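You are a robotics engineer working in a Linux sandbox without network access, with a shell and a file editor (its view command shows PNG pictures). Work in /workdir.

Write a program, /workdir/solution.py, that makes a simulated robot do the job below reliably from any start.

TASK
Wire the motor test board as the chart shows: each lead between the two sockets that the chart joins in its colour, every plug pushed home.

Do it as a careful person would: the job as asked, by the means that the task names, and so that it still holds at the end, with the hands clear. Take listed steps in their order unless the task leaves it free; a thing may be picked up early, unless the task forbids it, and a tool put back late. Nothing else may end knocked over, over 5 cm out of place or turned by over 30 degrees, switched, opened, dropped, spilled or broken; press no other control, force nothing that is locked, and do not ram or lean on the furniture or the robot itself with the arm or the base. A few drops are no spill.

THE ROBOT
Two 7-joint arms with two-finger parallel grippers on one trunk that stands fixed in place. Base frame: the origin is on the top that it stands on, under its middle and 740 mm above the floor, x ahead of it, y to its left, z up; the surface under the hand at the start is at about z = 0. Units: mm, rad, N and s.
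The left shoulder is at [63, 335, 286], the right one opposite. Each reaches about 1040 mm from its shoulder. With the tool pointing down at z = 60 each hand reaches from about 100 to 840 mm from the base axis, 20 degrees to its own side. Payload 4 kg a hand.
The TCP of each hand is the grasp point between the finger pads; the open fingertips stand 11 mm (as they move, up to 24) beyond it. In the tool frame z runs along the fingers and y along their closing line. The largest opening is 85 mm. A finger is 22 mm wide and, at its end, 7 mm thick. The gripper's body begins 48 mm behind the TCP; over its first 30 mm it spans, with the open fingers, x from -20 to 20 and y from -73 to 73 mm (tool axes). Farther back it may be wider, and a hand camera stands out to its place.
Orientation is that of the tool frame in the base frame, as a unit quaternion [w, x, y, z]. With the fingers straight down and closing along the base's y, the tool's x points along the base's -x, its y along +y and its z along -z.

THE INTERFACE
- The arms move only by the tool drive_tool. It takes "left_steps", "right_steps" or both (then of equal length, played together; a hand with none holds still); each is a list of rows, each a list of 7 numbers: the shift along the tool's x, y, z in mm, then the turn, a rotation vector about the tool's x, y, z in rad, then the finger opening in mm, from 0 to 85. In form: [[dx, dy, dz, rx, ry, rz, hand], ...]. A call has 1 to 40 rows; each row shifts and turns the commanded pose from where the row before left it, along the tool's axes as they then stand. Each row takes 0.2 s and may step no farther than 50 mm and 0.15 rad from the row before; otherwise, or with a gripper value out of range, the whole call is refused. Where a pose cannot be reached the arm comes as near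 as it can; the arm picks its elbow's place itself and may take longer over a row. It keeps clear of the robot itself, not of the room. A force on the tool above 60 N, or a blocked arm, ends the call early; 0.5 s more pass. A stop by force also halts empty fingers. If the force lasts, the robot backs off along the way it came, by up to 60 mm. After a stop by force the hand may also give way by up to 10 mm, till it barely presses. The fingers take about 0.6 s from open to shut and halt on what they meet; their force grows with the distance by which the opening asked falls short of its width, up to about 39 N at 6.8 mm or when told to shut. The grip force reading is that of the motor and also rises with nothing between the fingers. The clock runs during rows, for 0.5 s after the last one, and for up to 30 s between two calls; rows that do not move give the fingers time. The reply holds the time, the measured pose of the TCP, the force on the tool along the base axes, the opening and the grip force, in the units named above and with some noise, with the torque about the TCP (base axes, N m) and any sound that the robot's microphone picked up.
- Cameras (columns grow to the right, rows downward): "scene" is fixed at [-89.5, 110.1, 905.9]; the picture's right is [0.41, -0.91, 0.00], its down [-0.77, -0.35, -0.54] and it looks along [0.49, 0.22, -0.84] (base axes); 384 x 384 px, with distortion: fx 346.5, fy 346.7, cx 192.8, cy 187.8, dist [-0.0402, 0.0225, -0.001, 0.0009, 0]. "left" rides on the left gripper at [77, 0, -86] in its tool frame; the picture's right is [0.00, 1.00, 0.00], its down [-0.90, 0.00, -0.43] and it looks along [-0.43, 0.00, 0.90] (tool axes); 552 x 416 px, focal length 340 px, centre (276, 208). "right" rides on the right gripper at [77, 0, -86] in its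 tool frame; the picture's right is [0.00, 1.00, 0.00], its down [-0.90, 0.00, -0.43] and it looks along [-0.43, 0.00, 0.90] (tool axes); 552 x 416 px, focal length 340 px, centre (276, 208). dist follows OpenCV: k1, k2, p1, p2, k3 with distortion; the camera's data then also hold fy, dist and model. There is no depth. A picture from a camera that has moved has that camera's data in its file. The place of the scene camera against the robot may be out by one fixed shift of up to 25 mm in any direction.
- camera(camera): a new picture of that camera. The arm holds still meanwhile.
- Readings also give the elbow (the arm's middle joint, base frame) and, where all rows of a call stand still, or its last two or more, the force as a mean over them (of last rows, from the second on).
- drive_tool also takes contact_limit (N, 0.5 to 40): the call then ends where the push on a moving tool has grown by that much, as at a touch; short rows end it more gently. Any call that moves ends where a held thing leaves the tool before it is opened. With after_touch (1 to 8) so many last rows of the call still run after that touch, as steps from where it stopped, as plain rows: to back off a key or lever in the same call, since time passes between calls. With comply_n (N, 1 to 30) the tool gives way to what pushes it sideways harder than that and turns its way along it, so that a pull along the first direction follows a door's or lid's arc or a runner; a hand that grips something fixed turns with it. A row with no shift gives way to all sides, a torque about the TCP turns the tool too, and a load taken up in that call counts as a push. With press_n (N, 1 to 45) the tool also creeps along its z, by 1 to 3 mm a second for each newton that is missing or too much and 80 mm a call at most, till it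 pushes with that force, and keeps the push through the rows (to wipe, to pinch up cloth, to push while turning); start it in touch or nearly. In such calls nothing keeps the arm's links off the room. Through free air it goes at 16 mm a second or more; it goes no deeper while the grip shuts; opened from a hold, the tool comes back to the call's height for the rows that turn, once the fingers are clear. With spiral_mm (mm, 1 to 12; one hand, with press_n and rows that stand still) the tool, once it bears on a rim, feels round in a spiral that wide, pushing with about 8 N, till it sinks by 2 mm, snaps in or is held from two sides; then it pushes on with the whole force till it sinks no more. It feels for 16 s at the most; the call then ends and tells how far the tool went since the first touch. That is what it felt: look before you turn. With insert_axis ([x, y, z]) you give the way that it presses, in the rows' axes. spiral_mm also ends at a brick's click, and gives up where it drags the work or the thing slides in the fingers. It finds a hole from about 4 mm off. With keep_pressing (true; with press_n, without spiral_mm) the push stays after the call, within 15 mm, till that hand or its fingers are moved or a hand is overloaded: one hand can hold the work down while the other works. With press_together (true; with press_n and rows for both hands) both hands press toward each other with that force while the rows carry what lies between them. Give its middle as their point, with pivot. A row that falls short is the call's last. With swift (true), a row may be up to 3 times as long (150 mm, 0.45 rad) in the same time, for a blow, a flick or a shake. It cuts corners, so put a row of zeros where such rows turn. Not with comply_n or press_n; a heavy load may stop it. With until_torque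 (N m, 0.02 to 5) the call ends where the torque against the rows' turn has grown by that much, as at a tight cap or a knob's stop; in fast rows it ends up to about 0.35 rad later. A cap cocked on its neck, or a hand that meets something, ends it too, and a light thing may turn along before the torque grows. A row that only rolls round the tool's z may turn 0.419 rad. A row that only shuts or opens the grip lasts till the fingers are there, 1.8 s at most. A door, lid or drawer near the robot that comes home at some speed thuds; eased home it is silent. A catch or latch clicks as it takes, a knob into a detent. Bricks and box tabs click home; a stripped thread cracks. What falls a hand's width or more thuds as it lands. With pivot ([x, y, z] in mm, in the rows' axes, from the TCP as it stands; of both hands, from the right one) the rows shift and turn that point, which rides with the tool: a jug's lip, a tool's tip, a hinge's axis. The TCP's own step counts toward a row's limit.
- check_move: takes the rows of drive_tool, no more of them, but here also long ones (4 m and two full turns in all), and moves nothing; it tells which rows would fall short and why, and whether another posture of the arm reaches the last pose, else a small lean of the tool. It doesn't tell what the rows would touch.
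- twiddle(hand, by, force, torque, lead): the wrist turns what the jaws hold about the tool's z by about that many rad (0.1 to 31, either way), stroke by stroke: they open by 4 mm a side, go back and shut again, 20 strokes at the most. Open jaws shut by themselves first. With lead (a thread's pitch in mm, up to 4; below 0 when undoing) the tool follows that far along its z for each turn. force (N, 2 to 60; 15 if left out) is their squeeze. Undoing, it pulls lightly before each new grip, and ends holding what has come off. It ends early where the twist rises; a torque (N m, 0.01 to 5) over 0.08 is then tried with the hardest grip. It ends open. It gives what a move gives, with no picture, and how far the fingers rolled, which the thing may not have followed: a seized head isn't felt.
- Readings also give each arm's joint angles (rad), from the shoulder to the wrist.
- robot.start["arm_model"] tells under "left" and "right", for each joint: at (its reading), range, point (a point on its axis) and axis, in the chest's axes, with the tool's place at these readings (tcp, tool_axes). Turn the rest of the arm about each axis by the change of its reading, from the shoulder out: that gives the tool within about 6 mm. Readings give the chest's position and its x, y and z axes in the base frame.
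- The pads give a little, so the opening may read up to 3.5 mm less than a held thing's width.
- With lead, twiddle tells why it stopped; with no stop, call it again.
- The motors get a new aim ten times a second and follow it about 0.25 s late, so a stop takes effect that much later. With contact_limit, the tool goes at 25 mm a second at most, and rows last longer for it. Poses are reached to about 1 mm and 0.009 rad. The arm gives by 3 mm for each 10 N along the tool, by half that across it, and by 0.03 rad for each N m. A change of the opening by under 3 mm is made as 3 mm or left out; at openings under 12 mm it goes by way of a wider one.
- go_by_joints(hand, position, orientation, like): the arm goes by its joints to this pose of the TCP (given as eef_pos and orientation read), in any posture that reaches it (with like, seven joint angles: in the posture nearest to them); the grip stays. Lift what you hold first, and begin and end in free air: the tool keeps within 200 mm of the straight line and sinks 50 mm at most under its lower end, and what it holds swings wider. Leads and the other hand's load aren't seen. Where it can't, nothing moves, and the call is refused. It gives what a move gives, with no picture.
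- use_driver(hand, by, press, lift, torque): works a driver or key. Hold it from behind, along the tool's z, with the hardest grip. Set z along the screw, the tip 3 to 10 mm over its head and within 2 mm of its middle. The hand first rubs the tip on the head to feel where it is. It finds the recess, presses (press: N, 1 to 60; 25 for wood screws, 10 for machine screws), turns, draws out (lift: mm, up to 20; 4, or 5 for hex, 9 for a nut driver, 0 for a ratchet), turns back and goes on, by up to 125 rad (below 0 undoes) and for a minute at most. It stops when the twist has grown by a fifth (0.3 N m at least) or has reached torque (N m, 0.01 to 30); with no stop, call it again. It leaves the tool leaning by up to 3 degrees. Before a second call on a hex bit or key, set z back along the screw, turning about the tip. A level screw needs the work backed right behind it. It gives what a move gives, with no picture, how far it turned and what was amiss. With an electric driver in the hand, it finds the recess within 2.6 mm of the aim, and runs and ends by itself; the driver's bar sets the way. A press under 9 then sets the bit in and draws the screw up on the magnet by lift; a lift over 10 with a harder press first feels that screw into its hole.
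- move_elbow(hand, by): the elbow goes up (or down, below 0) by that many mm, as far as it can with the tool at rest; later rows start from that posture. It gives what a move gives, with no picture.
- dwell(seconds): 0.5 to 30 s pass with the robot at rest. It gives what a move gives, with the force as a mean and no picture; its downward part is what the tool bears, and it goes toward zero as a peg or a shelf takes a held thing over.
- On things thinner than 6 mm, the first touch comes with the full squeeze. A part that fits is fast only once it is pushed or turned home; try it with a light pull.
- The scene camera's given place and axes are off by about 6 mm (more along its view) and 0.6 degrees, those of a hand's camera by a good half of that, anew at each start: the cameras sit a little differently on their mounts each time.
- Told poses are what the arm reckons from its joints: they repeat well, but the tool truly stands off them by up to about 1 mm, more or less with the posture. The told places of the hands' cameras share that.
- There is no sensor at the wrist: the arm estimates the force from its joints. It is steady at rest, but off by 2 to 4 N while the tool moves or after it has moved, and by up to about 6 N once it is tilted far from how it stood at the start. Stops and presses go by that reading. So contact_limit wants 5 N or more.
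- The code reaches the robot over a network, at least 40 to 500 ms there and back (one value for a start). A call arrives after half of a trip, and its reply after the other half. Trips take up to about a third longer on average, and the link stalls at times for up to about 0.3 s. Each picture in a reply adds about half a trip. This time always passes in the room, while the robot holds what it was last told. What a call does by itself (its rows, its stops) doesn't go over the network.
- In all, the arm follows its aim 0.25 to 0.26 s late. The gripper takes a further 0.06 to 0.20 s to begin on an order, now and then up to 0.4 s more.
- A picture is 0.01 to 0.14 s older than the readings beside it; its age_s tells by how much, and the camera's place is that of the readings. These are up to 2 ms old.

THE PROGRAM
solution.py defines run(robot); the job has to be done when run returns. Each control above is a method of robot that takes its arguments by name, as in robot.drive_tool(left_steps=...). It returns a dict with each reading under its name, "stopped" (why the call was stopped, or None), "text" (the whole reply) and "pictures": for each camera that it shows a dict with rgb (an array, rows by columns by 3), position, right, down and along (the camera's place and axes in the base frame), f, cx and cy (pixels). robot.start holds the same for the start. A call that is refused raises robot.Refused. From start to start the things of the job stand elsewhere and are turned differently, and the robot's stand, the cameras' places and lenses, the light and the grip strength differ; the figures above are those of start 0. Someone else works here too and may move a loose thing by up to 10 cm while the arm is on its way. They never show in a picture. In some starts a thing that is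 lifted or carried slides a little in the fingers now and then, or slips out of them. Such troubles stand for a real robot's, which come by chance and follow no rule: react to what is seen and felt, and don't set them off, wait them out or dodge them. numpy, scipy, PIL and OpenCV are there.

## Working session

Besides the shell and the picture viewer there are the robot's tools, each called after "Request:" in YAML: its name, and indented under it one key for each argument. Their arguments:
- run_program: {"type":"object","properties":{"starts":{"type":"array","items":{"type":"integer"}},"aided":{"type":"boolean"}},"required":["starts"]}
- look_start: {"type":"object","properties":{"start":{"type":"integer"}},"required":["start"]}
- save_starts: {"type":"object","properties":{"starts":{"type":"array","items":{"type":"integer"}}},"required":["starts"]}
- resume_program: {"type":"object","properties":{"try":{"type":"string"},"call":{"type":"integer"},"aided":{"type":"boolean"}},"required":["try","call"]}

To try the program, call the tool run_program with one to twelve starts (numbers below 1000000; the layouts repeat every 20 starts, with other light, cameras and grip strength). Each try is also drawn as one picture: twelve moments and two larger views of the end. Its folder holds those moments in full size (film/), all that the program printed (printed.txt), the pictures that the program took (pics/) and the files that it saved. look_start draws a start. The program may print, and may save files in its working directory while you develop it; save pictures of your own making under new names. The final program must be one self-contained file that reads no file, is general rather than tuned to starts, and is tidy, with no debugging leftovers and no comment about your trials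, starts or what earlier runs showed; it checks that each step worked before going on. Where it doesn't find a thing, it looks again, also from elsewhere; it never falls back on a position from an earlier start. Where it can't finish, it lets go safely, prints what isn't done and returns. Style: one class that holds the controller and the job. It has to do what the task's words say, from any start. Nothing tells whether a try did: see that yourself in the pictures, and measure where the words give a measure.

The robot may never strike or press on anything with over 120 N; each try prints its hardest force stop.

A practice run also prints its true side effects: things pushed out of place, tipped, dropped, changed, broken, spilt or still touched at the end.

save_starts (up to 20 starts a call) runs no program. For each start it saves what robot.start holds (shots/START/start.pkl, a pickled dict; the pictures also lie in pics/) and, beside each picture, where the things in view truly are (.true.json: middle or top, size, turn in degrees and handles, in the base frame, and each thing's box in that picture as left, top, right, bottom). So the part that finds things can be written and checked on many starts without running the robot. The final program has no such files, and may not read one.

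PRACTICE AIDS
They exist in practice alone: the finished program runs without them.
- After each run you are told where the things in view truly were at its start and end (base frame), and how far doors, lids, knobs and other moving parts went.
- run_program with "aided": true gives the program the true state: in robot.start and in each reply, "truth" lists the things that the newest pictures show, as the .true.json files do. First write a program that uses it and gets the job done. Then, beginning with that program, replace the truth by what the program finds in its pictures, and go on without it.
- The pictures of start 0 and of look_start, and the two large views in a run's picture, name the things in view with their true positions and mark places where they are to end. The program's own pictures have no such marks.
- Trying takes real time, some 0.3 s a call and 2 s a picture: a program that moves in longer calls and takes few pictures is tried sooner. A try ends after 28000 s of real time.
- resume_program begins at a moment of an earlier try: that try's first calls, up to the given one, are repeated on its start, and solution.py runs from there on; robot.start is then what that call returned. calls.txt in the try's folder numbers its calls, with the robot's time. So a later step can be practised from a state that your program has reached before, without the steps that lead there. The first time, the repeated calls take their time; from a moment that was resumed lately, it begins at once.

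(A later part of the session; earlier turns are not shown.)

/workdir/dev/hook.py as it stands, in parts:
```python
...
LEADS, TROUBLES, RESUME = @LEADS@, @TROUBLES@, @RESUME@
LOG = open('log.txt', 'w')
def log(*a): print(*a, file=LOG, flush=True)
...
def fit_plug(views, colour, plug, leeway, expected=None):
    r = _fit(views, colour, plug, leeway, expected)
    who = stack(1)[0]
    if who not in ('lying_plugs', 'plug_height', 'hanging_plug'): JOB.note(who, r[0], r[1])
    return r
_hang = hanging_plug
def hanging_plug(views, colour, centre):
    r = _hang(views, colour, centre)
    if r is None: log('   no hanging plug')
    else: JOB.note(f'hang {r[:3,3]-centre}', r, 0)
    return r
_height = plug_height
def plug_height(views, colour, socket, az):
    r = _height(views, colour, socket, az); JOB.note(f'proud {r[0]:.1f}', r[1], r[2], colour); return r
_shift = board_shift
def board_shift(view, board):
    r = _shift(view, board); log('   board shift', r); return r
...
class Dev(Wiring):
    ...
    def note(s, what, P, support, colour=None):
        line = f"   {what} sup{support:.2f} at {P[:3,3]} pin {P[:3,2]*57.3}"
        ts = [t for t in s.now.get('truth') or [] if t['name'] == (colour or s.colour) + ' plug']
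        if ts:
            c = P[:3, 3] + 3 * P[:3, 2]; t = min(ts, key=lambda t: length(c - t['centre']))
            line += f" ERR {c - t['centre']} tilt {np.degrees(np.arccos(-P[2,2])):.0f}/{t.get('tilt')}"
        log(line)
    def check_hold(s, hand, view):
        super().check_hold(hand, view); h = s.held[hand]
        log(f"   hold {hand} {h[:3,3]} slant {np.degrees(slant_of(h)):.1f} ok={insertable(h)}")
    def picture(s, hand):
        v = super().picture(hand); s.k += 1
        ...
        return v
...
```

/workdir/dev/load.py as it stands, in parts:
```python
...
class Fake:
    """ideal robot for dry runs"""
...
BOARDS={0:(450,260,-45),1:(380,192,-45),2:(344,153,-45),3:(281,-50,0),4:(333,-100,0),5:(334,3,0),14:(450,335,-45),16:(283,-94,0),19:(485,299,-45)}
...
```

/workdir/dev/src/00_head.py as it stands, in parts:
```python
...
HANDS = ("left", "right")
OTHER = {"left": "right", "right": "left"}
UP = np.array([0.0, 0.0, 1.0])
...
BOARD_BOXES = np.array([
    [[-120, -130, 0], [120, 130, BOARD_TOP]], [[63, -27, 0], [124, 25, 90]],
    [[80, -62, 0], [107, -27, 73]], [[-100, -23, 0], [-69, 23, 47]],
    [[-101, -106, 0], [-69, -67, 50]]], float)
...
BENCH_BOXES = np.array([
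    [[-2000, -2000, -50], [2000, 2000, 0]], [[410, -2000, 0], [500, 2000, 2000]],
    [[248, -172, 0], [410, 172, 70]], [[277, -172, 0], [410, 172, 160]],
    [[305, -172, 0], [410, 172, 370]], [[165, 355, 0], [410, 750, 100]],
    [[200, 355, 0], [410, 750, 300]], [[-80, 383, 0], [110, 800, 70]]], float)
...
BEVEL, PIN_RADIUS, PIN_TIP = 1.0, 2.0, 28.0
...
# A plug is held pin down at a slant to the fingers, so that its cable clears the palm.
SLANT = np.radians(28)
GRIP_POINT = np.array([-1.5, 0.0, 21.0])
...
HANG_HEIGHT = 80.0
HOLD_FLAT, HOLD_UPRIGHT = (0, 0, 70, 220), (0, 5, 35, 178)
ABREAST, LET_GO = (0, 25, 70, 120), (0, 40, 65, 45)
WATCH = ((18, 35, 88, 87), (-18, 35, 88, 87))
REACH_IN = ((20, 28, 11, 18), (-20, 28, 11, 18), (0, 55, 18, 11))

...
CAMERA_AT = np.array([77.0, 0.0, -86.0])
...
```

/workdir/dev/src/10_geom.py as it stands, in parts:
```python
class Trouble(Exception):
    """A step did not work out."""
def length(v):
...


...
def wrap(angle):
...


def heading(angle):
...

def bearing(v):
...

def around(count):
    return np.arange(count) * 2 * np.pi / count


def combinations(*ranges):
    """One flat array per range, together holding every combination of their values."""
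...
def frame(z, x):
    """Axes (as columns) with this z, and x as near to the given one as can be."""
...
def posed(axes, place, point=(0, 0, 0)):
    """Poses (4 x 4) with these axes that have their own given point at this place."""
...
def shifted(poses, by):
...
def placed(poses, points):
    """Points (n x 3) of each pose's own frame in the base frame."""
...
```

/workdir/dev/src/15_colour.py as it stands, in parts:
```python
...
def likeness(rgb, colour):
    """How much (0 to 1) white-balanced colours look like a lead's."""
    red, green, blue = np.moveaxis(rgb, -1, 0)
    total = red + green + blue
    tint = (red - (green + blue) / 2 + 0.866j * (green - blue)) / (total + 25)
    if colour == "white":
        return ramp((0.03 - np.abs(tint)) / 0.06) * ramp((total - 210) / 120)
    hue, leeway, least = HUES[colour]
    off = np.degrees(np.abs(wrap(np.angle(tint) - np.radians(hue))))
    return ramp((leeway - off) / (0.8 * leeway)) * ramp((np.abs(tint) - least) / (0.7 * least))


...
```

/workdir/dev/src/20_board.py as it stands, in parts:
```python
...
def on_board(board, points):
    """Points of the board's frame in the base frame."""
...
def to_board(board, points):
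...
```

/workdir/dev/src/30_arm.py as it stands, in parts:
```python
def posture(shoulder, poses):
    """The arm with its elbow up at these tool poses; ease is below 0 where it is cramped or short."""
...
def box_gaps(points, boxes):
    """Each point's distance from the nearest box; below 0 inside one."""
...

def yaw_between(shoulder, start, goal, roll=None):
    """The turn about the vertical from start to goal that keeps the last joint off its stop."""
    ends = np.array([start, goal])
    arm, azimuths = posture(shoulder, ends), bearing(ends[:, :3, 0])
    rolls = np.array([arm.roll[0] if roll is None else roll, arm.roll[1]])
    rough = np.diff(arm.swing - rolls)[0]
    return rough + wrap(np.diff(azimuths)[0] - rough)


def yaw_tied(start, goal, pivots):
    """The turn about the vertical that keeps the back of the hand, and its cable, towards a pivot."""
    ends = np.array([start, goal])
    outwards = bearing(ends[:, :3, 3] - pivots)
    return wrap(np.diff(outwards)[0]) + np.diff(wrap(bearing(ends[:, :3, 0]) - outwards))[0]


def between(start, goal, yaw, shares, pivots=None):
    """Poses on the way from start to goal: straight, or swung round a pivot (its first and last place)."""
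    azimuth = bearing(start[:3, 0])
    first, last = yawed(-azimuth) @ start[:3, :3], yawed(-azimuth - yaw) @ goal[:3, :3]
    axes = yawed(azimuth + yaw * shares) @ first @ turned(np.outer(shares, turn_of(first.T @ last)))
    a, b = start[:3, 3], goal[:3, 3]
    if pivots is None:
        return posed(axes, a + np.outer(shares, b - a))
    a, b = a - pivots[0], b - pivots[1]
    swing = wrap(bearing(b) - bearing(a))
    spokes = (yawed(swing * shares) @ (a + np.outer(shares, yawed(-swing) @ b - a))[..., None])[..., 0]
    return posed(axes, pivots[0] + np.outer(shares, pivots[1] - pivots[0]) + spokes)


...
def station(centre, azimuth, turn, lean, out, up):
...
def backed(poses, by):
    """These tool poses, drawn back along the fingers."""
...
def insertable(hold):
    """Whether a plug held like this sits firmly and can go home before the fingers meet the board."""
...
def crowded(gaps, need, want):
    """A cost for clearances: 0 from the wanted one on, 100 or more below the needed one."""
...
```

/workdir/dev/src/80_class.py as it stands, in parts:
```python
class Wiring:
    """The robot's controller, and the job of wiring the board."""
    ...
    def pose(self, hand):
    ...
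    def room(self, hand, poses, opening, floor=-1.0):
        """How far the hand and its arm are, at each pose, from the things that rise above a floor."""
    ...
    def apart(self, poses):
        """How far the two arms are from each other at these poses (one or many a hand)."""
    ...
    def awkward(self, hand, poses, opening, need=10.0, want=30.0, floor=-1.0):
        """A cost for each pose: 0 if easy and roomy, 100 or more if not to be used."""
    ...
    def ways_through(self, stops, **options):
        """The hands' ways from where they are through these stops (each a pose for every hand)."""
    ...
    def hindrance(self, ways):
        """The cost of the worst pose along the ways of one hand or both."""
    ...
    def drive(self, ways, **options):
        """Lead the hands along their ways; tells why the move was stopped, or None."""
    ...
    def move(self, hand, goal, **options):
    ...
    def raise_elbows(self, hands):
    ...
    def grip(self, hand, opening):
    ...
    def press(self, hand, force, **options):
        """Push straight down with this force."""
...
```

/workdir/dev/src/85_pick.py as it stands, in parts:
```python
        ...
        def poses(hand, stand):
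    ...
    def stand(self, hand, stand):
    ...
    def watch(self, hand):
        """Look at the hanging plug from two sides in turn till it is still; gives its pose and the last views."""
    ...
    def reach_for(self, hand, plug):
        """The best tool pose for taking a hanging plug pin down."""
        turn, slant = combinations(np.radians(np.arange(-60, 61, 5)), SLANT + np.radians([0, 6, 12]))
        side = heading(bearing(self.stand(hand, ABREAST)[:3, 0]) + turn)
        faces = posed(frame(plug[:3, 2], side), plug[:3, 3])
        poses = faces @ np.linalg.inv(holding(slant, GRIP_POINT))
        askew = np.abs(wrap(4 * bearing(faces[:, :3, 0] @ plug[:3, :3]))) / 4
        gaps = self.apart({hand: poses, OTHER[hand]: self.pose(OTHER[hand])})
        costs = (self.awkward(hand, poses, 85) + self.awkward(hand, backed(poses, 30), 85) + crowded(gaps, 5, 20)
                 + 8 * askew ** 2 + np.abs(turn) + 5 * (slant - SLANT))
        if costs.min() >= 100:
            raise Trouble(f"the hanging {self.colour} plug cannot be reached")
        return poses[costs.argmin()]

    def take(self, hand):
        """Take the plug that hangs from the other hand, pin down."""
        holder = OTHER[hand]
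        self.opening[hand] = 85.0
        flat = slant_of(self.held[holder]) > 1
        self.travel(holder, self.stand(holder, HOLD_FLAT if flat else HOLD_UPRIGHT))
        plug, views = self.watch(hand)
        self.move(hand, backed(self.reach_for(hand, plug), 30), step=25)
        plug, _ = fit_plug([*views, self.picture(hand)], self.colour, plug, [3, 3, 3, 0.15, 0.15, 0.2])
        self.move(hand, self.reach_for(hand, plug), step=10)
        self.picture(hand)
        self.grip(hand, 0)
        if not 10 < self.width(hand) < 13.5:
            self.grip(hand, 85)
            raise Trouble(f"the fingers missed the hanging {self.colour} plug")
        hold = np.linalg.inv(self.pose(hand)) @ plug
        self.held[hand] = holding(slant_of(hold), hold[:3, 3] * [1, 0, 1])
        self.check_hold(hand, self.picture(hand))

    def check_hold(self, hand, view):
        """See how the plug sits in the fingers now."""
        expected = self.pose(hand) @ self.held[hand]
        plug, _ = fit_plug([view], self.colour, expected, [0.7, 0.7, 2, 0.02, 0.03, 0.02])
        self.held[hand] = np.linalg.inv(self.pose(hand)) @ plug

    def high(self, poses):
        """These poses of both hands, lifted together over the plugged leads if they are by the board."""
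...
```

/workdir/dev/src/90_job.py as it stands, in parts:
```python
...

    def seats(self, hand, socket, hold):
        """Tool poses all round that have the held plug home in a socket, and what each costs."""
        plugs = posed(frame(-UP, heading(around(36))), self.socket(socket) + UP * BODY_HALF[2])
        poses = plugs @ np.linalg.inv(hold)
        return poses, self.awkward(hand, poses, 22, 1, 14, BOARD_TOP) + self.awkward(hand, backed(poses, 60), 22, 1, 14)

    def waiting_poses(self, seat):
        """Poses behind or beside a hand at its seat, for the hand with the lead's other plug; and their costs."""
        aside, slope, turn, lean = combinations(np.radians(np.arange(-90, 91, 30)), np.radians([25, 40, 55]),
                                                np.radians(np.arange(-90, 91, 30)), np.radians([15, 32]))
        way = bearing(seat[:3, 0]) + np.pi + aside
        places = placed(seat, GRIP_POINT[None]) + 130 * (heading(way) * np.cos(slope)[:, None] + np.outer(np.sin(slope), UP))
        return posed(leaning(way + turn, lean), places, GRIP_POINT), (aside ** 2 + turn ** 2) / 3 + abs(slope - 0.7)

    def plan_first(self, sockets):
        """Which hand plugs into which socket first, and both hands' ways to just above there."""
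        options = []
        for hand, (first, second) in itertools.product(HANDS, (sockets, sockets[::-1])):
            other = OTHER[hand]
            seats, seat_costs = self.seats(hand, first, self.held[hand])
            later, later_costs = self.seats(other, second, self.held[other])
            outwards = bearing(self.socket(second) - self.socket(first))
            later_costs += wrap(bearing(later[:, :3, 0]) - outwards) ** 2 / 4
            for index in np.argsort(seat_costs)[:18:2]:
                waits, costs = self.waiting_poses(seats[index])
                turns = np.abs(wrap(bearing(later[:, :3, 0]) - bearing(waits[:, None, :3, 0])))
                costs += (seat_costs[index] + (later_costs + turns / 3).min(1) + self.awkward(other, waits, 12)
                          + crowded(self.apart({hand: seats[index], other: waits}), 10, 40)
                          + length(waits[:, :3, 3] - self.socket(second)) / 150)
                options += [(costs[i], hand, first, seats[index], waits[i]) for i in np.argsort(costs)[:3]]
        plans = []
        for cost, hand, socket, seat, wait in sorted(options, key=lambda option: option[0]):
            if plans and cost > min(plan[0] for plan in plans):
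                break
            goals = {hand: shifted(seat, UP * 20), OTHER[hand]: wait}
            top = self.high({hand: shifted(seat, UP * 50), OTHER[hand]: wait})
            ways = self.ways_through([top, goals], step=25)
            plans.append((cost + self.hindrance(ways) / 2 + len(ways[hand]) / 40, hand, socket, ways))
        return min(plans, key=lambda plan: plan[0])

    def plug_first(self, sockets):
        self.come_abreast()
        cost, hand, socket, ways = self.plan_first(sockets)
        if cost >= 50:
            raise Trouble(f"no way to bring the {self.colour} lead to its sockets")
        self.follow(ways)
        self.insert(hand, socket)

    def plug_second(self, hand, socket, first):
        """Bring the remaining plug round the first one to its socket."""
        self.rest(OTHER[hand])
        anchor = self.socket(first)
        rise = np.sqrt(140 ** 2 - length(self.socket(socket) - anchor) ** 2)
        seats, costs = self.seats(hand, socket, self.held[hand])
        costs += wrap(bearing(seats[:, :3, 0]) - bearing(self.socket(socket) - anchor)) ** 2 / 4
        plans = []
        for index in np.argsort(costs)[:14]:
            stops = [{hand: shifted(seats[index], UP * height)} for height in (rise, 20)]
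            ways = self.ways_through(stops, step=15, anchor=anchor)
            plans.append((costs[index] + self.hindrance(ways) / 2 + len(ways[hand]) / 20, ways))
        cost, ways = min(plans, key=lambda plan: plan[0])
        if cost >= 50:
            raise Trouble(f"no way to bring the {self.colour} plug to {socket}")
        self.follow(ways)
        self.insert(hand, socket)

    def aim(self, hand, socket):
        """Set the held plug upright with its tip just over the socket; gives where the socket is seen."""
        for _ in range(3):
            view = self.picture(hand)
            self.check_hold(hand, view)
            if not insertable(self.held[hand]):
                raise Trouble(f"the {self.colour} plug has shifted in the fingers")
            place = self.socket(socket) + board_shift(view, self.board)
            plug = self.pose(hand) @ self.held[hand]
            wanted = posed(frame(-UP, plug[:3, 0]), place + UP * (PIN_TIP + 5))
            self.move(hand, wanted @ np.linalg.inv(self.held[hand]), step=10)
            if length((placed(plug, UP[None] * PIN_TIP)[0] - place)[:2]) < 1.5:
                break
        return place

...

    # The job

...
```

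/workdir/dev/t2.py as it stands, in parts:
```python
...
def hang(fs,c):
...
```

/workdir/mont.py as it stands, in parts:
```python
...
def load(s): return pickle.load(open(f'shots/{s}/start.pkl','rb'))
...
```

View /workdir/view/a.png

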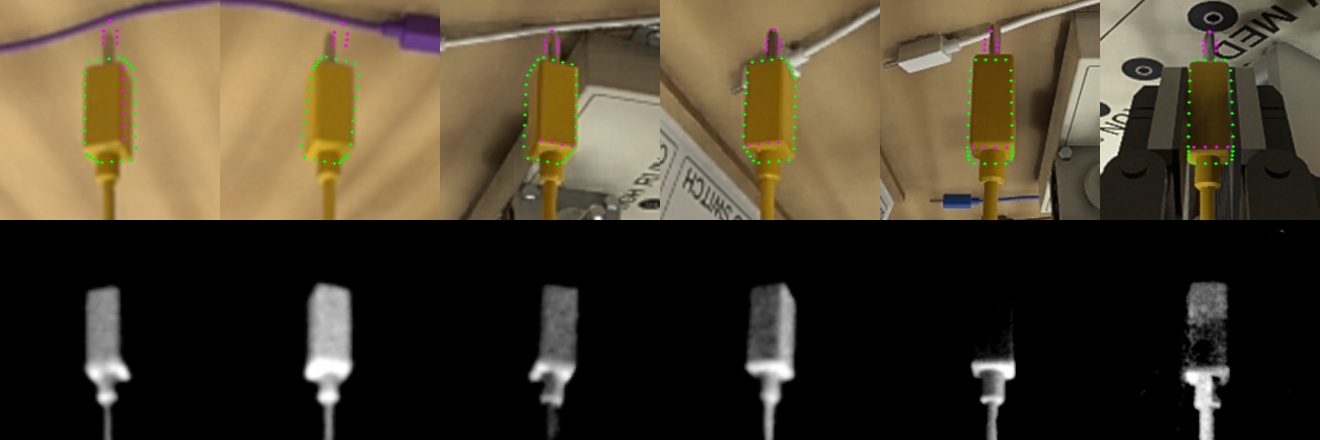

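```bash
cd /workdir/dev; cat > ed.py <<'E'
def sub(f,a,b):
    f='/workdir/dev/'+f; s=open(f).read(); assert s.count(a)>=1,(f,a); open(f,'w').write(s.replace(a,b,1))
def swap(f,start,end,new):
    "replace from the line that begins with start up to the one that begins with end (None: end of file)"
    f='/workdir/dev/'+f; s=open(f).read(); a=s.index(start); b=s.index(end,a+1) if end else len(s); open(f,'w').write(s[:a]+new+s[b:])
E
python - <<'E'
from ed import *
swap('src/30_arm.py','def yaw_between(','def between(','''def yaw_between(shoulder, start, goal, roll=None):
    """The turn about the vertical from start to goal that keeps the last joint off its stop."""
    first, last = posture(shoulder, start), posture(shoulder, goal)
    rough = last.swing - last.roll - first.swing + (first.roll if roll is None else roll)
    return rough + wrap(azimuth_of(goal) - azimuth_of(start) - rough)


def yaw_tied(start, goal, pivots):
    """The turn about the vertical that keeps the back of the hand, and its cable, towards a pivot."""
    first, last = bearing(start[..., :3, 3] - pivots[0]), bearing(goal[..., :3, 3] - pivots[1])
    return wrap(last - first) + wrap(azimuth_of(goal) - last) - wrap(azimuth_of(start) - first)


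''')
sub('src/30_arm.py','azimuth = bearing(start[:3, 0])','azimuth = azimuth_of(start)')
sub('src/10_geom.py','def around(','''def azimuth_of(poses):
    return bearing(poses[..., :3, 0])


def around(''')
swap('src/90_job.py','    def plan_first(','    def plug_first(','''    def second_seats(self, hand, socket, first, starts):
        """The seats of a lead's second plug, and what it costs to get there round the first from each start."""
        anchor = self.socket(first)
        seats, costs = self.seats(hand, socket)
        yaws = yaw_tied(starts, seats, [anchor] * 2)
        wound = np.abs(yaws - yaw_between(self.shoulder[hand], starts, seats)) > 1
        facing = wrap(azimuth_of(seats) - bearing(self.socket(socket) - anchor))
        return seats, costs + facing ** 2 / 4 + np.abs(yaws) / 3 + 100 * wound

    def plan_first(self, sockets):
        """Which hand plugs into which socket first, and both hands' ways to just above there."""
        options = []
        for hand, (first, second) in itertools.product(HANDS, (sockets, sockets[::-1])):
            other = OTHER[hand]
            seats, seat_costs = self.seats(hand, first)
            for index in np.argsort(seat_costs)[:24:2]:
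                waits, costs = self.waiting_poses(seats[index])
                costs += (seat_costs[index] + self.second_seats(other, second, first, waits[:, None])[1].min(1)
                          + self.awkward(other, waits, 12) + length(waits[:, :3, 3] - self.socket(second)) / 150
                          + crowded(self.apart({hand: seats[index], other: waits}), 10, 40))
                options += [(costs[i], hand, first, seats[index], waits[i]) for i in np.argsort(costs)[:4]]
        plans = []
        for cost, hand, socket, seat, wait in sorted(options, key=lambda option: option[0]):
            if plans and cost > min(plan[0] for plan in plans) - 0.5:
                break
            goals = {hand: shifted(seat, UP * 22), OTHER[hand]: wait}
            top = self.high({hand: shifted(seat, UP * 50), OTHER[hand]: wait})
            ways = self.ways_through([top, goals], step=25)
            plans.append((cost + self.hindrance(ways) / 2 + len(ways[hand]) / 40, hand, socket, ways))
        return min(plans, key=lambda plan: plan[0])

''')
sub('src/90_job.py','def seats(self, hand, socket, hold):','def seats(self, hand, socket):')
sub('src/90_job.py','poses = plugs @ np.linalg.inv(hold)','poses = plugs @ np.linalg.inv(self.held[hand])')
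sub('src/90_job.py','way = bearing(seat[:3, 0]) + np.pi','way = azimuth_of(seat) + np.pi')
sub('src/90_job.py','''        seats, costs = self.seats(hand, socket, self.held[hand])
        costs += wrap(bearing(seats[:, :3, 0]) - bearing(self.socket(socket) - anchor)) ** 2 / 4
''','''        seats, costs = self.second_seats(hand, socket, first, self.pose(hand))
''')
sub('src/90_job.py','for height in (rise, 20)]','for height in (rise, 22)]')
swap('src/90_job.py','    def aim(','    # The job','''    def hover(self, hand, place):
        """Set the held plug upright with its tip just over a place."""
        plug = posed(frame(-UP, self.pose(hand)[:3, 0]), place + UP * (PIN_TIP + 6))
        self.move(hand, plug @ np.linalg.inv(self.held[hand]), step=10)

    def tip(self, hand):
        return placed(self.pose(hand) @ self.held[hand], UP[None] * PIN_TIP)[0]

    def set_in(self, hand, socket):
        """Bring the pin into the socket. A touch on the rim tells how far from the camera it truly is."""
        self.hover(hand, self.socket(socket))
        view = self.picture(hand)
        self.check_hold(hand, view)
        place = self.socket(socket) + board_shift(view, self.board)
        for last in (False, True):
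            if not insertable(self.held[hand]):
                raise Trouble(f"the {self.colour} plug has shifted in the fingers")
            self.hover(hand, place)
            self.drive(self.ways({hand: shifted(self.pose(hand), -12 * UP)}, step=2), contact_limit=6)
            depth = place[2] - self.tip(hand)[2]
            if depth > 4:
                return
            sight = self.tip(hand) - placed(self.pose(hand), CAMERA_AT[None])[0]
            if last or abs(depth) < 0.5:
                break
            self.held[hand][:3, 3] += sight * depth / sight[2] @ self.pose(hand)[:3, :3]
            self.move(hand, shifted(self.pose(hand), 4 * UP))
        self.press(hand, 15, spiral_mm=6)

    def insert(self, hand, socket):
        """Set the plug into the socket below it, push it home and let go."""
        self.raise_elbows([hand])
        self.set_in(hand, socket)
        for force in (22, 32, 42):
            self.press(hand, force)
            view = self.picture(hand)
            place = self.socket(socket) + board_shift(view, self.board)
            proud, _, _ = plug_height([view], self.colour, place, [azimuth_of(self.pose(hand))])
            if proud > 10:
                raise Trouble(f"the {self.colour} plug has not found socket {socket}")
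            if proud < 1:
                break
        self.grip(hand, 22)
        self.plugged.add(socket)
        self.move(hand, backed(self.pose(hand), 50), step=12)
        self.picture(hand)

''')
sub('src/00_head.py','SLANT = np.radians(28)','SLANT = np.radians(32)')
sub('src/00_head.py','REACH_IN = ((20, 28, 11, 18), (-20, 28, 11, 18)','REACH_IN = ((20, 32, 12, 18), (-20, 32, 12, 18)')
sub('src/85_pick.py','''        self.picture(hand)
        self.grip(hand, 0)''','''        plug, _ = fit_plug([self.picture(hand)], self.colour, plug, [3, 3, 3, 0.03, 0.03, 0.1])
        self.grip(hand, 0)''')
sub('src/85_pick.py','[0.7, 0.7, 2, 0.02, 0.03, 0.02]','[2, 0.7, 2, 0.02, 0.03, 0.02]')
sub('src/85_pick.py','bearing(self.stand(hand, ABREAST)[:3, 0])','azimuth_of(self.stand(hand, ABREAST))')
sub('src/85_pick.py','''        plug, views = self.watch(hand)
''','''        plug, views = self.watch(hand)
''')
sub('src/15_colour.py','''    off = np.degrees''','''    if colour == "yellow":
        deep = np.clip((np.abs(tint) - 0.28) / 0.12, 0, 1)
        hue, leeway = hue - 5 * deep, leeway + 5 * deep
    off = np.degrees''')
# dev backstop
sub('hook.py','''    if who not in ('lying_plugs', 'plug_height', 'hanging_plug'): JOB.note(who, r[0], r[1])
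''','''    if who not in ('lying_plugs', 'plug_height', 'hanging_plug'):
        JOB.note(who, r[0], r[1])
        if BACKSTOP: r = JOB.backstop(r[0], plug[:3, :3]), r[1]
''')
sub('hook.py','''    else: JOB.note(f'hang {r[:3,3]-centre}', r, 0)
''','''    else: JOB.note(f'hang {r[:3,3]-centre}', r, 0)
    if BACKSTOP:
        axes = frame(-UP, heading(JOB.hang[1]))
        r = JOB.backstop(posed(axes, centre) if r is None else r, axes)
''')
sub('hook.py','''    def check_hold(''','''    def backstop(s, P, axes):
        ts = [t for t in s.now.get('truth') or [] if t['name'] == s.colour + ' plug']
        if not ts: return P
        c = P[:3, 3] + 3 * P[:3, 2]; t = min(ts, key=lambda t: length(c - t['centre']))
        if length(c - t['centre']) > 90: return P
        if abs(np.degrees(np.arccos(-P[2, 2])) - t['tilt']) > 5 and t['tilt'] < 8: P = posed(axes, P[:3, 3]); log('   BACKSTOP tilt')
        if length(c - t['centre']) > 3.5: P = posed(P[:3, :3], t['centre'] - 3 * P[:3, 2]); log('   BACKSTOP place')
        return P
    def check_hold(''')
sub('hook.py',"LOG = open(","BACKSTOP = True\nLOG = open(")
E
python t_plan.py 3 19 2 4 14 | cut -c1-110
```

```text
3 (281, -50, 0) hang [ 160. -200.   80.] [ 441. -250.   80.] 90.0 0.6s
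   yellow c4.8 n16 2s wait[  36 -111   62] az-40 l:2 az50 r:MED az120
   red c6.8 n21 2s wait[-63 -65  87] az170 l:3 az50 r:HIGH az160
   white c2.4 n19 2s wait[ 28 110  64] az70 r:1 az-50 l:LOW az70
   blue c3.0 n19 3s wait[  16 -116   62] az-50 l:N az40 r:COM az20
   brown c3.9 n19 3s wait[  14 -108   64] az-20 l:IN az40 r:L az90
   green c3.0 n15 3s wait[-56 104  64] az90 r:START az-60 l:A az70
   purple c60.4 n24 3s wait[-52 100  64] az140 TROUBLE no way to bring the purple lead to its sockets
19 (485, 299, -45) hang [  80. -200.   80.] [400.15 101.01  80.  ] 90.0 0.7s
   yellow c3.8 n18 2s wait[-68  97  64] az125 r:2 az-55 l:MED az125
   red c61.7 n17 2s wait[   5 -123   62] az-115 TROUBLE no way to bring the red lead to its sockets
   white c2.8 n17 3s wait[-55 104  64] az115 r:1 az-35 l:LOW az115
   blue c6.4 n17 3s wait[ 77 -91  62] az-55 l:COM az-175 r:N az-65
   brown c3.4 n19 3s wait[ 77 -91  62] az-55 l:L az-175 r:IN az-65
   green c1.9 n12 3s wait[ 82 -91  62] az-45 l:A az105 r:START az-35
   purple c5.4 n15 3s wait[ -7 116  64] az125 r:B az-115 l:RUN az165
2 (344, 153, -45) hang [-320.  200.   80.] [259.15 520.7   80.  ] 247.49999999999997 0.7s
   yellow c504.8 n28 3s wait[-98  63  62] az115 TROUBLE no way to bring the yellow lead to its sockets
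   red c503.6 n32 4s wait[  47 -108   64] az-95 TROUBLE no way to bring the red lead to its sockets
   white c503.7 n31 4s wait[-51 110  62] az85 TROUBLE no way to bring the white lead to its sockets
   blue c502.7 n27 5s wait[109 -57  62] az-25 TROUBLE no way to bring the blue lead to its sockets
   brown c502.9 n27 5s wait[-77  91  62] az125 TROUBLE no way to bring the brown lead to its sockets
   green c502.8 n26 5s wait[87 70 64] az5 TROUBLE no way to bring the green lead to its sockets
   purple c504.3 n27 5s wait[ 92 -12  87] az-35 TROUBLE no way to bring the purple lead to its sockets
4 (333, -100, 0) hang [-120.  200.   80.] [213. 100.  80.] 247.49999999999997 0.6s
   yellow c193.0 n16 3s wait[62 93 64] az90 TROUBLE no way to bring the yellow lead to its sockets
   red c193.3 n18 3s wait[77 81 64] az80 TROUBLE no way to bring the red lead to its sockets
   white c193.2 n17 4s wait[-110   25   64] az-170 TROUBLE no way to bring the white lead to its sockets
   blue c193.2 n15 4s wait[99 61 64] az-0 TROUBLE no way to bring the blue lead to its sockets
   brown c193.6 n16 5s wait[103  45  64] az-10 TROUBLE no way to bring the brown lead to its sockets
   green c195.3 n23 5s wait[ 84 -10  87] az-70 TROUBLE no way to bring the green lead to its sockets
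   purple c202.4 n27 5s wait[ 80 -10  87] az-100 TROUBLE no way to bring the purple lead to its sockets
14 (450, 335, -45) hang [-200.  280.   80.] [506.57 674.41  80.  ] 0.0 0.7s
   yellow c461.1 n25 3s wait[  36 -106   64] az-105 TROUBLE no way to bring the yellow lead to its sockets
   red c460.7 n22 3s wait[ 16 116  64] az85 TROUBLE no way to bring the red lead to its sockets
   white c459.8 n20 4s wait[ 32 120  62] az75 TROUBLE no way to bring the white lead to its sockets
   blue c462.4 n21 4s wait[ -26 -120   62] az-105 TROUBLE no way to bring the blue lead to its sockets
   brown c460.4 n17 4s wait[-10 118  64] az95 TROUBLE no way to bring the brown lead to its sockets
   green c460.3 n27 5s wait[  51 -110   62] az-35 TROUBLE no way to bring the green lead to its sockets
   purple c462.7 n28 6s wait[  36 -106   64] az-105 TROUBLE no way to bring the purple lead to its sockets
```

```bash
cd /workdir/dev; cat > t_hang.py <<'E'
from load import *
for n in map(int,sys.argv[1:]):
    r=Fake(n); j=Wiring(r); j.board=np.array(BOARDS[n],float)*[1,1,np.pi/180]
    x, y, azimuth = combinations(np.arange(-320, 201, 20), np.arange(-400, 401, 20), around(24))
    centres = on_board(j.board, np.column_stack([x, y, np.full(len(x), HANG_HEIGHT)]))
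    ground = to_board(j.board, centres + np.multiply.outer([0, -140, 140], heading(azimuth))) * [1, 1, 0]
    gaps = box_gaps(ground, np.concatenate([BOARD_BOXES, BENCH_BOXES[1:]]))
    k=gaps[0]>40; x,y,azimuth,centres,gaps=x[k],y[k],azimuth[k],centres[k],gaps[:,k]
    names=[];E=[]
    for (i,stand), hand in itertools.product(enumerate((*REACH_IN, *WATCH, HOLD_FLAT, HOLD_UPRIGHT, ABREAST)), HANDS):
        P=station(centres, azimuth + np.pi * (hand == "right"), *stand); E.append(posture(j.shoulder[hand],P).ease); names.append(f'{hand[0]}{i}')
    E=np.array(E); o=np.argsort(-E.min(0))[:400]; print(n,BOARDS[n],j.shoulder,(E.min(0)>0).sum())
    R=[]
    for (i,stand), hand in itertools.product(enumerate((*REACH_IN, *WATCH, HOLD_FLAT, HOLD_UPRIGHT, ABREAST)), HANDS):
        P=station(centres[o], azimuth[o] + np.pi * (hand == "right"), *stand); R.append(j.room(hand,P,85))
    R=np.array(R); good=np.argsort(-np.minimum(E.min(0)[o],R.min(0)/100))[:5]
    for g in good:
        i=o[g]; print('  ',x[i],y[i],centres[i].round(),np.degrees(azimuth[i]).round(),'ease',E[:,i].min().round(2),names[E[:,i].argmin()],'room',R[:,g].min().round(),names[R[:,g].argmin()],'gaps',gaps[:,i].round())
E
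python t_hang.py 0 1 2 3 4 5 14 19
```

```text
0 (450, 260, -45) {'left': array([ 62.57, 334.79, 285.9 ]), 'right': array([  63.93, -333.31,  285.9 ])} 1134
   40 -180 [351. 104.  80.] 0.0 ease 0.14 l4 room -34.0 r2 gaps [ 50. 149.  19.]
   20 -180 [337. 119.  80.] 0.0 ease 0.19 r0 room -45.0 r2 gaps [ 50. 149.   0.]
   40 -200 [337.  90.  80.] 0.0 ease 0.16 r0 room -45.0 r2 gaps [ 70. 169.  19.]
   20 -200 [323. 104.  80.] 345.0 ease 0.16 l2 room -49.0 r3 gaps [ 70. 140.  21.]
   0 -180 [323. 133.  80.] 345.0 ease 0.19 l2 room -51.0 r3 gaps [ 50. 120.   1.]
1 (380, 192, -45) {'left': array([ 59.67, 335.59, 285.9 ]), 'right': array([  63.73, -333.51,  285.9 ])} 1804
   -180 -380 [-16.  51.  80.] 195.0 ease 0.34 l1 room -60.0 r6 gaps [257. 129. 393.]
   -200 -360 [-16.  79.  80.] 195.0 ease 0.27 l1 room -62.0 r6 gaps [244. 109. 382.]
   -200 -360 [-16.  79.  80.] 210.0 ease 0.24 r3 room -65.0 l0 gaps [244. 104. 383.]
   -180 -380 [-16.  51.  80.] 210.0 ease 0.31 r3 room -67.0 l0 gaps [257. 117. 397.]
   -240 -340 [-30. 121.  80.] 195.0 ease 0.22 l1 room -68.0 r6 gaps [242. 102. 382.]
2 (344, 153, -45) {'left': array([ 61.87, 335.09, 285.7 ]), 'right': array([  63.83, -333.61,  285.7 ])} 2005
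   -200 -300 [-10.  82.  80.] 195.0 ease 0.25 l1 room -57.0 r6 gaps [188.  50. 328.]
   -180 -320 [-10.  54.  80.] 195.0 ease 0.32 l1 room -61.0 l0 gaps [199.  69. 337.]
   -100 -400 [-10. -59.  80.] 345.0 ease 0.31 r0 room -63.0 r1 gaps [270. 355. 200.]
   -120 -380 [-10. -31.  80.] 345.0 ease 0.33 l0 room -64.0 l0 gaps [250. 342. 180.]
   -160 -340 [-10.  26.  80.] 195.0 ease 0.31 r1 room -64.0 r1 gaps [214.  89. 349.]
3 (281, -50, 0) {'left': array([ 59.47, 335.42, 285.8 ]), 'right': array([  56.53, -334.08,  285.8 ])} 1470
   80 220 [361. 170.  80.] 0.0 ease 0.18 l2 room -33.0 l4 gaps [90. 90. 56.]
   80 240 [361. 190.  80.] 0.0 ease 0.19 l2 room -33.0 l4 gaps [110. 110.  74.]
   60 260 [341. 210.  80.] 0.0 ease 0.18 r5 room -43.0 r2 gaps [123. 123.  95.]
   60 180 [341. 130.  80.] 0.0 ease 0.19 r0 room -44.0 r2 gaps [50. 50. 49.]
   60 240 [341. 190.  80.] 0.0 ease 0.23 r5 room -44.0 r2 gaps [110. 110.  83.]
4 (333, -100, 0) {'left': array([ 61.87, 335.02, 285.7 ]), 'right': array([  63.23, -334.37,  285.7 ])} 1462
   20 240 [353. 140.  80.] 0.0 ease 0.18 l4 room -34.0 r2 gaps [110. 110. 111.]
   20 260 [353. 160.  80.] 0.0 ease 0.2 l4 room -35.0 r2 gaps [123. 129.  95.]
   0 260 [333. 160.  80.] 345.0 ease 0.19 l2 room -43.0 r3 gaps [123. 103.  95.]
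   0 300 [333. 200.  80.] 0.0 ease 0.22 r5 room -47.0 r2 gaps [ 83. 102.  60.]
   0 220 [333. 120.  80.] 0.0 ease 0.19 r0 room -47.0 r2 gaps [90. 92. 92.]
5 (334, 3, 0) {'left': array([ 60.07, 335.42, 285.9 ]), 'right': array([  59.33, -335.28,  285.9 ])} 1462
   20 200 [354. 203.  80.] 0.0 ease 0.18 r5 room -35.0 r2 gaps [70. 70. 81.]
   20 -200 [ 354. -197.   80.] 180.0 ease 0.2 l5 room -35.0 l2 gaps [70. 81. 70.]
   20 -180 [ 354. -177.   80.] 180.0 ease 0.2 r2 room -35.0 l2 gaps [50. 64. 50.]
   20 180 [354. 183.  80.] 0.0 ease 0.21 l2 room -35.0 r2 gaps [50. 50. 64.]
   0 -180 [ 334. -177.   80.] 195.0 ease 0.16 l3 room -44.0 l4 gaps [50. 21. 88.]
14 (450, 335, -45) {'left': array([ 57.27, 334.49, 285.8 ]), 'right': array([  63.93, -333.71,  285.8 ])} 768
   60 -180 [365. 165.  80.] 0.0 ease 0.16 l2 room -26.0 r2 gaps [ 50. 149.  39.]
   80 -200 [365. 137.  80.] 0.0 ease 0.13 l4 room -29.0 l4 gaps [ 70. 169.  59.]
   80 -180 [379. 151.  80.] 0.0 ease 0.11 l2 room -29.0 l4 gaps [ 50. 149.  59.]
   40 -180 [351. 179.  80.] 345.0 ease 0.15 l2 room -31.0 r3 gaps [ 50. 120.  41.]
   80 -220 [351. 123.  80.] 0.0 ease 0.15 l4 room -35.0 r2 gaps [ 90. 189.  59.]
19 (485, 299, -45) {'left': array([ 60.1, 335.3, 285.8]), 'right': array([  63.8, -333.8,  285.8])} 821
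   40 -200 [372. 129.  80.] 0.0 ease 0.11 l4 room -20.0 r2 gaps [ 70. 169.  19.]
   20 -180 [372. 158.  80.] 0.0 ease 0.14 l2 room -22.0 r2 gaps [ 50. 149.   0.]
   20 -200 [358. 143.  80.] 345.0 ease 0.1 l2 room -24.0 r2 gaps [ 70. 140.  21.]
   0 -180 [358. 172.  80.] 345.0 ease 0.13 l2 room -27.0 r3 gaps [ 50. 120.   1.]
   60 -240 [358.  87.  80.] 0.0 ease 0.09 l4 room -29.0 r2 gaps [110. 209.  41.]
```

```bash
cd /workdir/dev; cat > t_hang.py <<'E'
from load import *
ST=(REACH_IN[0],REACH_IN[1],(0,45,15,15),*WATCH,HOLD_FLAT,HOLD_UPRIGHT,ABREAST,LET_GO)
for n in map(int,sys.argv[1:]):
    r=Fake(n); j=Wiring(r); j.board=np.array(BOARDS[n],float)*[1,1,np.pi/180]
    x, y, azimuth = combinations(np.arange(-320, 201, 20), np.arange(-400, 401, 20), np.radians(np.arange(0,181,10)))
    centres = on_board(j.board, np.column_stack([x, y, np.full(len(x), HANG_HEIGHT)]))
    ground = to_board(j.board, centres + np.multiply.outer([0, -140, 140], heading(azimuth))) * [1, 1, 0]
    gaps = box_gaps(ground, np.concatenate([BOARD_BOXES, BENCH_BOXES[1:]]))
    k=gaps[0]>40; x,y,azimuth,centres,gaps=x[k],y[k],azimuth[k],centres[k],gaps[:,k]
    names=[];E=[]
    for (i,stand), hand in itertools.product(enumerate(ST), HANDS):
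        P=station(centres, azimuth + np.pi * (hand == "right"), *stand); E.append(posture(j.shoulder[hand],P).ease); names.append(f'{hand[0]}{i}')
    E=np.array(E); o=np.argsort(-E.min(0))[:2500]; print(n,BOARDS[n],(E.min(0)>0).sum())
    R=[]
    for (i,stand), hand in itertools.product(enumerate(ST), HANDS):
        P=station(centres[o], azimuth[o] + np.pi * (hand == "right"), *stand); R.append(j.room(hand,P,85))
    R=np.array(R); good=np.argsort(-np.minimum(E.min(0)[o],R.min(0)/100))[:4]
    for g in good:
        i=o[g]; h=HANDS[E[:,i].argmin()%2]; q=posture(j.shoulder[h],station(centres[i],azimuth[i]+np.pi*(h=='right'),*ST[E[:,i].argmin()//2])).joints
        print('  ',x[i],y[i],centres[i].round()[:2],np.degrees(azimuth[i]).round(),'ease',E[:,i].min().round(2),names[E[:,i].argmin()],q[3:].round(1),'room',R[:,g].min().round(),names[R[:,g].argmin()],'gaps',gaps[:,i].round())
E
python t_hang.py 0 1 2 3 4 5 14 19; python - <<'E'
import pickle
s=pickle.load(open('/workdir/shots/3/start.pkl','rb')); print(s['arm_model']['left']['range'])
E
```

```text
0 (450, 260, -45) 554
   120 -220 [379.  20.] 90.0 ease 0.01 l3 [ 2.4 -1.3  0.5 -0.9] room 3.0 r3 gaps [ 90. 150.   0.]
   120 -200 [393.  34.] 90.0 ease 0.0 r1 [2.2 1.8 0.3 0.8] room 3.0 r3 gaps [ 70. 130.   0.]
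   120 -180 [408.  48.] 90.0 ease -0.01 r1 [2.1 1.7 0.3 0.9] room 3.0 r3 gaps [ 50. 111.   0.]
   100 -200 [379.  48.] 90.0 ease -0.02 r1 [2.2 1.9 0.3 0.8] room 23.0 r3 gaps [ 70. 136.   0.]
1 (380, 192, -45) 716
   -220 40 [253. 376.] 90.0 ease -0.08 r4 [ 1.7 -0.2  0.2 -2.9] room 28.0 r4 gaps [100.   1. 199.]
   -200 60 [281. 376.] 90.0 ease -0.09 r5 [0.1 0.  2.  2.8] room 37.0 r2 gaps [ 80.   0. 181.]
   -240 40 [239. 390.] 90.0 ease -0.09 r5 [0.1 0.  2.  2.9] room 17.0 r4 gaps [120.  21. 219.]
   -200 40 [267. 362.] 90.0 ease -0.1 r4 [ 1.8 -0.1  0.2 -3. ] room 33.0 r2 gaps [ 80.   0. 179.]
2 (344, 153, -45) 742
   60 180 [514. 238.] 80.0 ease -0.06 r5 [0.1 0.  2.  2.6] room 8.0 r3 gaps [50. 20. 88.]
   40 180 [500. 252.] 80.0 ease -0.07 r5 [ 0.1 -0.   2.   2.6] room 19.0 r2 gaps [50.  0. 88.]
   0 180 [471. 280.] 70.0 ease -0.07 r5 [0.1 0.  2.  2.9] room 8.0 r2 gaps [50.  0. 76.]
   40 180 [500. 252.] 40.0 ease -0.07 r3 [1.7 0.3 0.2 2.7] room 17.0 r2 gaps [50.  0. 64.]
3 (281, -50, 0) 829
   140 -180 [ 421. -230.] 80.0 ease 0.05 r1 [2.4 1.4 0.5 0.6] room 6.0 l4 gaps [ 54. 188.  43.]
   140 -200 [ 421. -250.] 80.0 ease 0.02 l5 [ 0.5  0.   1.8 -2.3] room 6.0 l4 gaps [ 73. 208.  44.]
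   160 -200 [ 441. -250.] 90.0 ease 0.01 l0 [ 1.5 -0.5  0.3 -2.4] room 20.0 l4 gaps [ 81. 190.  40.]
   120 -220 [ 401. -270.] 80.0 ease 0.01 l5 [ 0.4  0.   1.8 -2.4] room 26.0 l4 gaps [ 90. 228.  24.]
4 (333, -100, 0) 768
   100 300 [433. 200.] 100.0 ease 0.06 l0 [ 2.4 -1.5  0.5 -0.6] room 6.0 l2 gaps [83. 32.  0.]
   100 280 [433. 180.] 100.0 ease 0.06 l3 [ 2.4 -1.1  0.7 -0.9] room 10.0 l4 gaps [99. 13.  0.]
   100 260 [433. 160.] 100.0 ease 0.04 l3 [ 2.4 -1.1  0.7 -0.9] room 10.0 l4 gaps [115.   4.   0.]
   100 240 [433. 140.] 100.0 ease 0.03 l3 [ 2.4 -1.2  0.6 -0.9] room 10.0 l4 gaps [110.   4.   5.]
5 (334, 3, 0) 902
   120 -200 [ 454. -197.] 80.0 ease 0.09 l5 [ 0.7  0.   1.7 -2.2] room 19.0 l2 gaps [ 70. 208.  24.]
   100 -220 [ 434. -217.] 80.0 ease 0.08 r1 [2.4 1.4 0.5 0.6] room 18.0 l2 gaps [ 90. 228.   4.]
   100 -200 [ 434. -197.] 80.0 ease 0.07 r1 [2.4 1.5 0.5 0.6] room 13.0 l2 gaps [ 70. 208.   4.]
   100 200 [434. 203.] 100.0 ease 0.07 l0 [ 2.4 -1.5  0.5 -0.6] room 11.0 l4 gaps [70.  4. 45.]
14 (450, 335, -45) 500
   120 -240 [365.  80.] 90.0 ease -0.06 r1 [2.2 2.  0.2 0.8] room 3.0 r3 gaps [110. 169.  11.]
   100 -180 [393. 137.] 100.0 ease -0.07 l3 [ 2.5 -1.2  0.6 -0.8] room 6.0 r3 gaps [50. 94.  0.]
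   120 -220 [379.  95.] 90.0 ease -0.08 r1 [2.1 1.8 0.2 1. ] room 3.0 r3 gaps [ 90. 150.   0.]
   -180 -120 [238. 377.] 90.0 ease -0.08 l0 [ 2.5 -0.7  0.7 -0.2] room 18.0 r4 gaps [ 60.  89. 159.]
19 (485, 299, -45) 546
   60 -180 [400. 129.] 10.0 ease 0.01 r0 [ 1.9 -1.3  0.3 -1.4] room 3.0 r4 gaps [ 50. 165.  20.]
   100 -180 [428. 101.] 100.0 ease 0.01 l3 [ 2.4 -1.3  0.6 -0.9] room 6.0 r3 gaps [50. 94.  0.]
   120 -260 [386.  30.] 90.0 ease 0.01 r1 [2.2 1.9 0.3 0.8] room 3.0 r3 gaps [130. 189.  31.]
   120 -280 [372.  16.] 90.0 ease -0.0 l3 [ 2.4 -1.3  0.5 -0.9] room 3.0 r3 gaps [150. 191.  51.]
[[-3.05433, 3.05433], [-2.19911, 2.19911], [-3.05433, 3.05433], [0.03491, 2.53073], [-3.05433, 3.05433], [-2.04204, 2.04204], [-3.05433, 3.05433]]
```

```bash
cd /workdir/dev; cat > t_hang.py <<'E'
from load import *
TK=((15,32,12,18),(-15,32,12,18),(0,45,15,15),*WATCH,ABREAST,LET_GO); HD=((0,15,85,205),(0,10,38,178),ABREAST)
for n,H,tk in itertools.product(map(int,sys.argv[1:]),(80,120,200),HANDS):
    r=Fake(n); j=Wiring(r); j.board=np.array(BOARDS[n],float)*[1,1,np.pi/180]
    x, y, azimuth = combinations(np.arange(-320, 201, 25), np.arange(-400, 401, 25), around(24))
    centres = on_board(j.board, np.column_stack([x, y, np.full(len(x), H)]))
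    ground = to_board(j.board, centres + np.multiply.outer([0, -1.75*H], heading(azimuth))) * [1, 1, 0]
    gaps = box_gaps(ground, np.concatenate([BOARD_BOXES, BENCH_BOXES[1:]]))
    k=(gaps[0]>50)|(H>150); x,y,azimuth,centres,gaps=x[k],y[k],azimuth[k],centres[k],gaps[:,k]
    S=[(tk,0,s) for s in TK]+[(OTHER[tk],np.pi,s) for s in HD]
    E=np.array([posture(j.shoulder[h],station(centres,azimuth+a,*s)).ease for h,a,s in S]); o=np.argsort(-E.min(0))[:1500]
    P=[station(centres[o],azimuth[o]+a,*s) for h,a,s in S]
    R=np.array([j.room(h,p,85) for (h,a,s),p in zip(S,P)]+[j.apart({tk:P[i],OTHER[tk]:P[k]}) for i,k in ((0,7),(1,7),(3,7),(4,7),(5,9))])
    g=np.argmax(np.minimum(E.min(0)[o],R.min(0)/150)); i=o[g]
    print(n,H,tk,x[i],y[i],centres[i].round()[:2],np.degrees(azimuth[i]).round(),'ease',E[:,i].min().round(2),E[:,i].argmin(),'room',R[:,g].min().round(),R[:,g].argmin(),'gaps',gaps[:,i].round())
E
python t_hang.py 0 1 2 3 4 5 14 19
```

```text
0 80 left 55 -250 [312.  44.] 30.0 ease 0.24 9 room 38.0 2 gaps [120. 255.]
0 80 right -245 -350 [ 29. 186.] 0.0 ease 0.21 8 room 31.0 0 gaps [253. 390.]
0 120 left 155 -200 [418.   9.] 75.0 ease 0.33 0 room 51.0 2 gaps [ 78. 150.]
0 120 right -220 -350 [ 47. 168.] 0.0 ease 0.23 3 room 39.0 8 gaps [242. 444.]
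0 200 left 155 -225 [401.  -9.] 75.0 ease 0.46 0 room 84.0 1 gaps [101.  80.]
0 200 right -20 -100 [365. 203.] 285.0 ease 0.34 1 room 74.0 3 gaps [  0. 203.]
1 80 left 5 -200 [242.  47.] 45.0 ease 0.12 9 room 21.0 9 gaps [ 70. 210.]
1 80 right -245 -250 [ 30. 188.] 0.0 ease 0.2 9 room 32.0 0 gaps [173. 313.]
1 120 left 155 -175 [366. -41.] 75.0 ease 0.22 0 room 38.0 2 gaps [ 57. 150.]
1 120 right -220 -250 [ 48. 171.] 0.0 ease 0.22 3 room 41.0 0 gaps [156. 366.]
1 200 left 130 -150 [366.  -6.] 75.0 ease 0.4 3 room 68.0 9 gaps [ 22. 105.]
1 200 right -20 0 [366. 206.] 285.0 ease 0.34 1 room 74.0 3 gaps [  0. 208.]
2 80 left 30 -400 [  82. -151.] 0.0 ease 0.16 9 room 23.0 9 gaps [270. 369.]
2 80 right -245 -200 [ 29. 185.] 0.0 ease 0.21 8 room 31.0 0 gaps [143. 281.]
2 120 left 180 -150 [365. -80.] 75.0 ease 0.2 0 room 25.0 7 gaps [ 63. 125.]
2 120 right -220 -200 [ 47. 167.] 0.0 ease 0.23 3 room 38.0 8 gaps [122. 331.]
2 200 left 130 -75 [383.   8.] 75.0 ease 0.43 3 room 59.0 9 gaps [ 10. 105.]
2 200 right -20 50 [365. 202.] 285.0 ease 0.34 1 room 74.0 3 gaps [  0. 224.]
3 80 left -245 -125 [  36. -175.] 0.0 ease 0.2 9 room 34.0 1 gaps [125. 265.]
3 80 right 55 -225 [ 336. -275.] 315.0 ease 0.25 8 room 40.0 9 gaps [95.  0.]
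3 120 left 80 -275 [ 361. -325.] 75.0 ease 0.24 3 room 51.0 4 gaps [145. 348.]
3 120 right 55 -200 [ 336. -250.] 315.0 ease 0.24 8 room 45.0 9 gaps [70.  0.]
3 200 left 105 75 [386.  25.] 75.0 ease 0.42 8 room 63.0 4 gaps [  0. 133.]
3 200 right 55 75 [336.  25.] 285.0 ease 0.35 4 room 76.0 3 gaps [0. 0.]
4 80 left -295 -75 [  38. -175.] 0.0 ease 0.21 9 room 36.0 1 gaps [175. 315.]
4 80 right -295 275 [ 38. 175.] 0.0 ease 0.21 9 room 37.0 0 gaps [227. 347.]
4 120 left 55 -200 [ 388. -300.] 75.0 ease 0.24 4 room 43.0 2 gaps [ 70. 273.]
4 120 right 80 200 [413. 100.] 285.0 ease 0.26 1 room 44.0 2 gaps [70.  0.]
4 200 left 80 75 [413. -25.] 75.0 ease 0.46 4 room 71.0 6 gaps [  0. 133.]
4 200 right 55 100 [388.   0.] 285.0 ease 0.44 4 room 76.0 3 gaps [0. 0.]
5 80 left 80 -275 [ 414. -272.] 75.0 ease 0.23 3 room 45.0 4 gaps [145. 280.]
5 80 right 30 -200 [ 364. -197.] 330.0 ease 0.3 3 room 40.0 3 gaps [70.  0.]
5 120 left 80 -250 [ 414. -247.] 75.0 ease 0.28 4 room 51.0 4 gaps [120. 323.]
5 120 right 80 225 [414. 228.] 285.0 ease 0.28 1 room 51.0 3 gaps [95.  0.]
5 200 left 55 0 [389.   3.] 75.0 ease 0.45 3 room 76.0 4 gaps [  0. 208.]
5 200 right 55 0 [389.   3.] 285.0 ease 0.45 1 room 76.0 3 gaps [ 0. 45.]
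14 80 left 180 -250 [401.  31.] 75.0 ease 0.27 0 room 40.0 2 gaps [103. 160.]
14 80 right -195 -400 [ 29. 190.] 0.0 ease 0.2 9 room 31.0 0 gaps [280. 408.]
14 120 left 155 -200 [418.  84.] 75.0 ease 0.37 0 room 51.0 2 gaps [ 78. 150.]
14 120 right -170 -400 [ 47. 172.] 0.0 ease 0.22 3 room 41.0 0 gaps [275. 463.]
14 200 left 180 -275 [383.  13.] 75.0 ease 0.43 8 room 73.0 4 gaps [123.  55.]
14 200 right -20 -125 [347. 261.] 285.0 ease 0.33 7 room 74.0 3 gaps [  0. 203.]
19 80 left 155 -250 [418.  13.] 75.0 ease 0.28 0 room 50.0 2 gaps [121. 185.]
19 80 right -245 -400 [ 29. 189.] 0.0 ease 0.21 9 room 31.0 0 gaps [298. 432.]
19 120 left 155 -225 [436.  30.] 75.0 ease 0.37 0 room 59.0 1 gaps [101. 150.]
19 120 right -220 -400 [ 47. 172.] 0.0 ease 0.22 3 room 41.0 0 gaps [288. 487.]
19 200 left 155 -275 [400.  -5.] 75.0 ease 0.46 0 room 98.0 4 gaps [139.  80.]
19 200 right -20 -150 [365. 207.] 285.0 ease 0.34 1 room 74.0 3 gaps [ 20. 203.]
```

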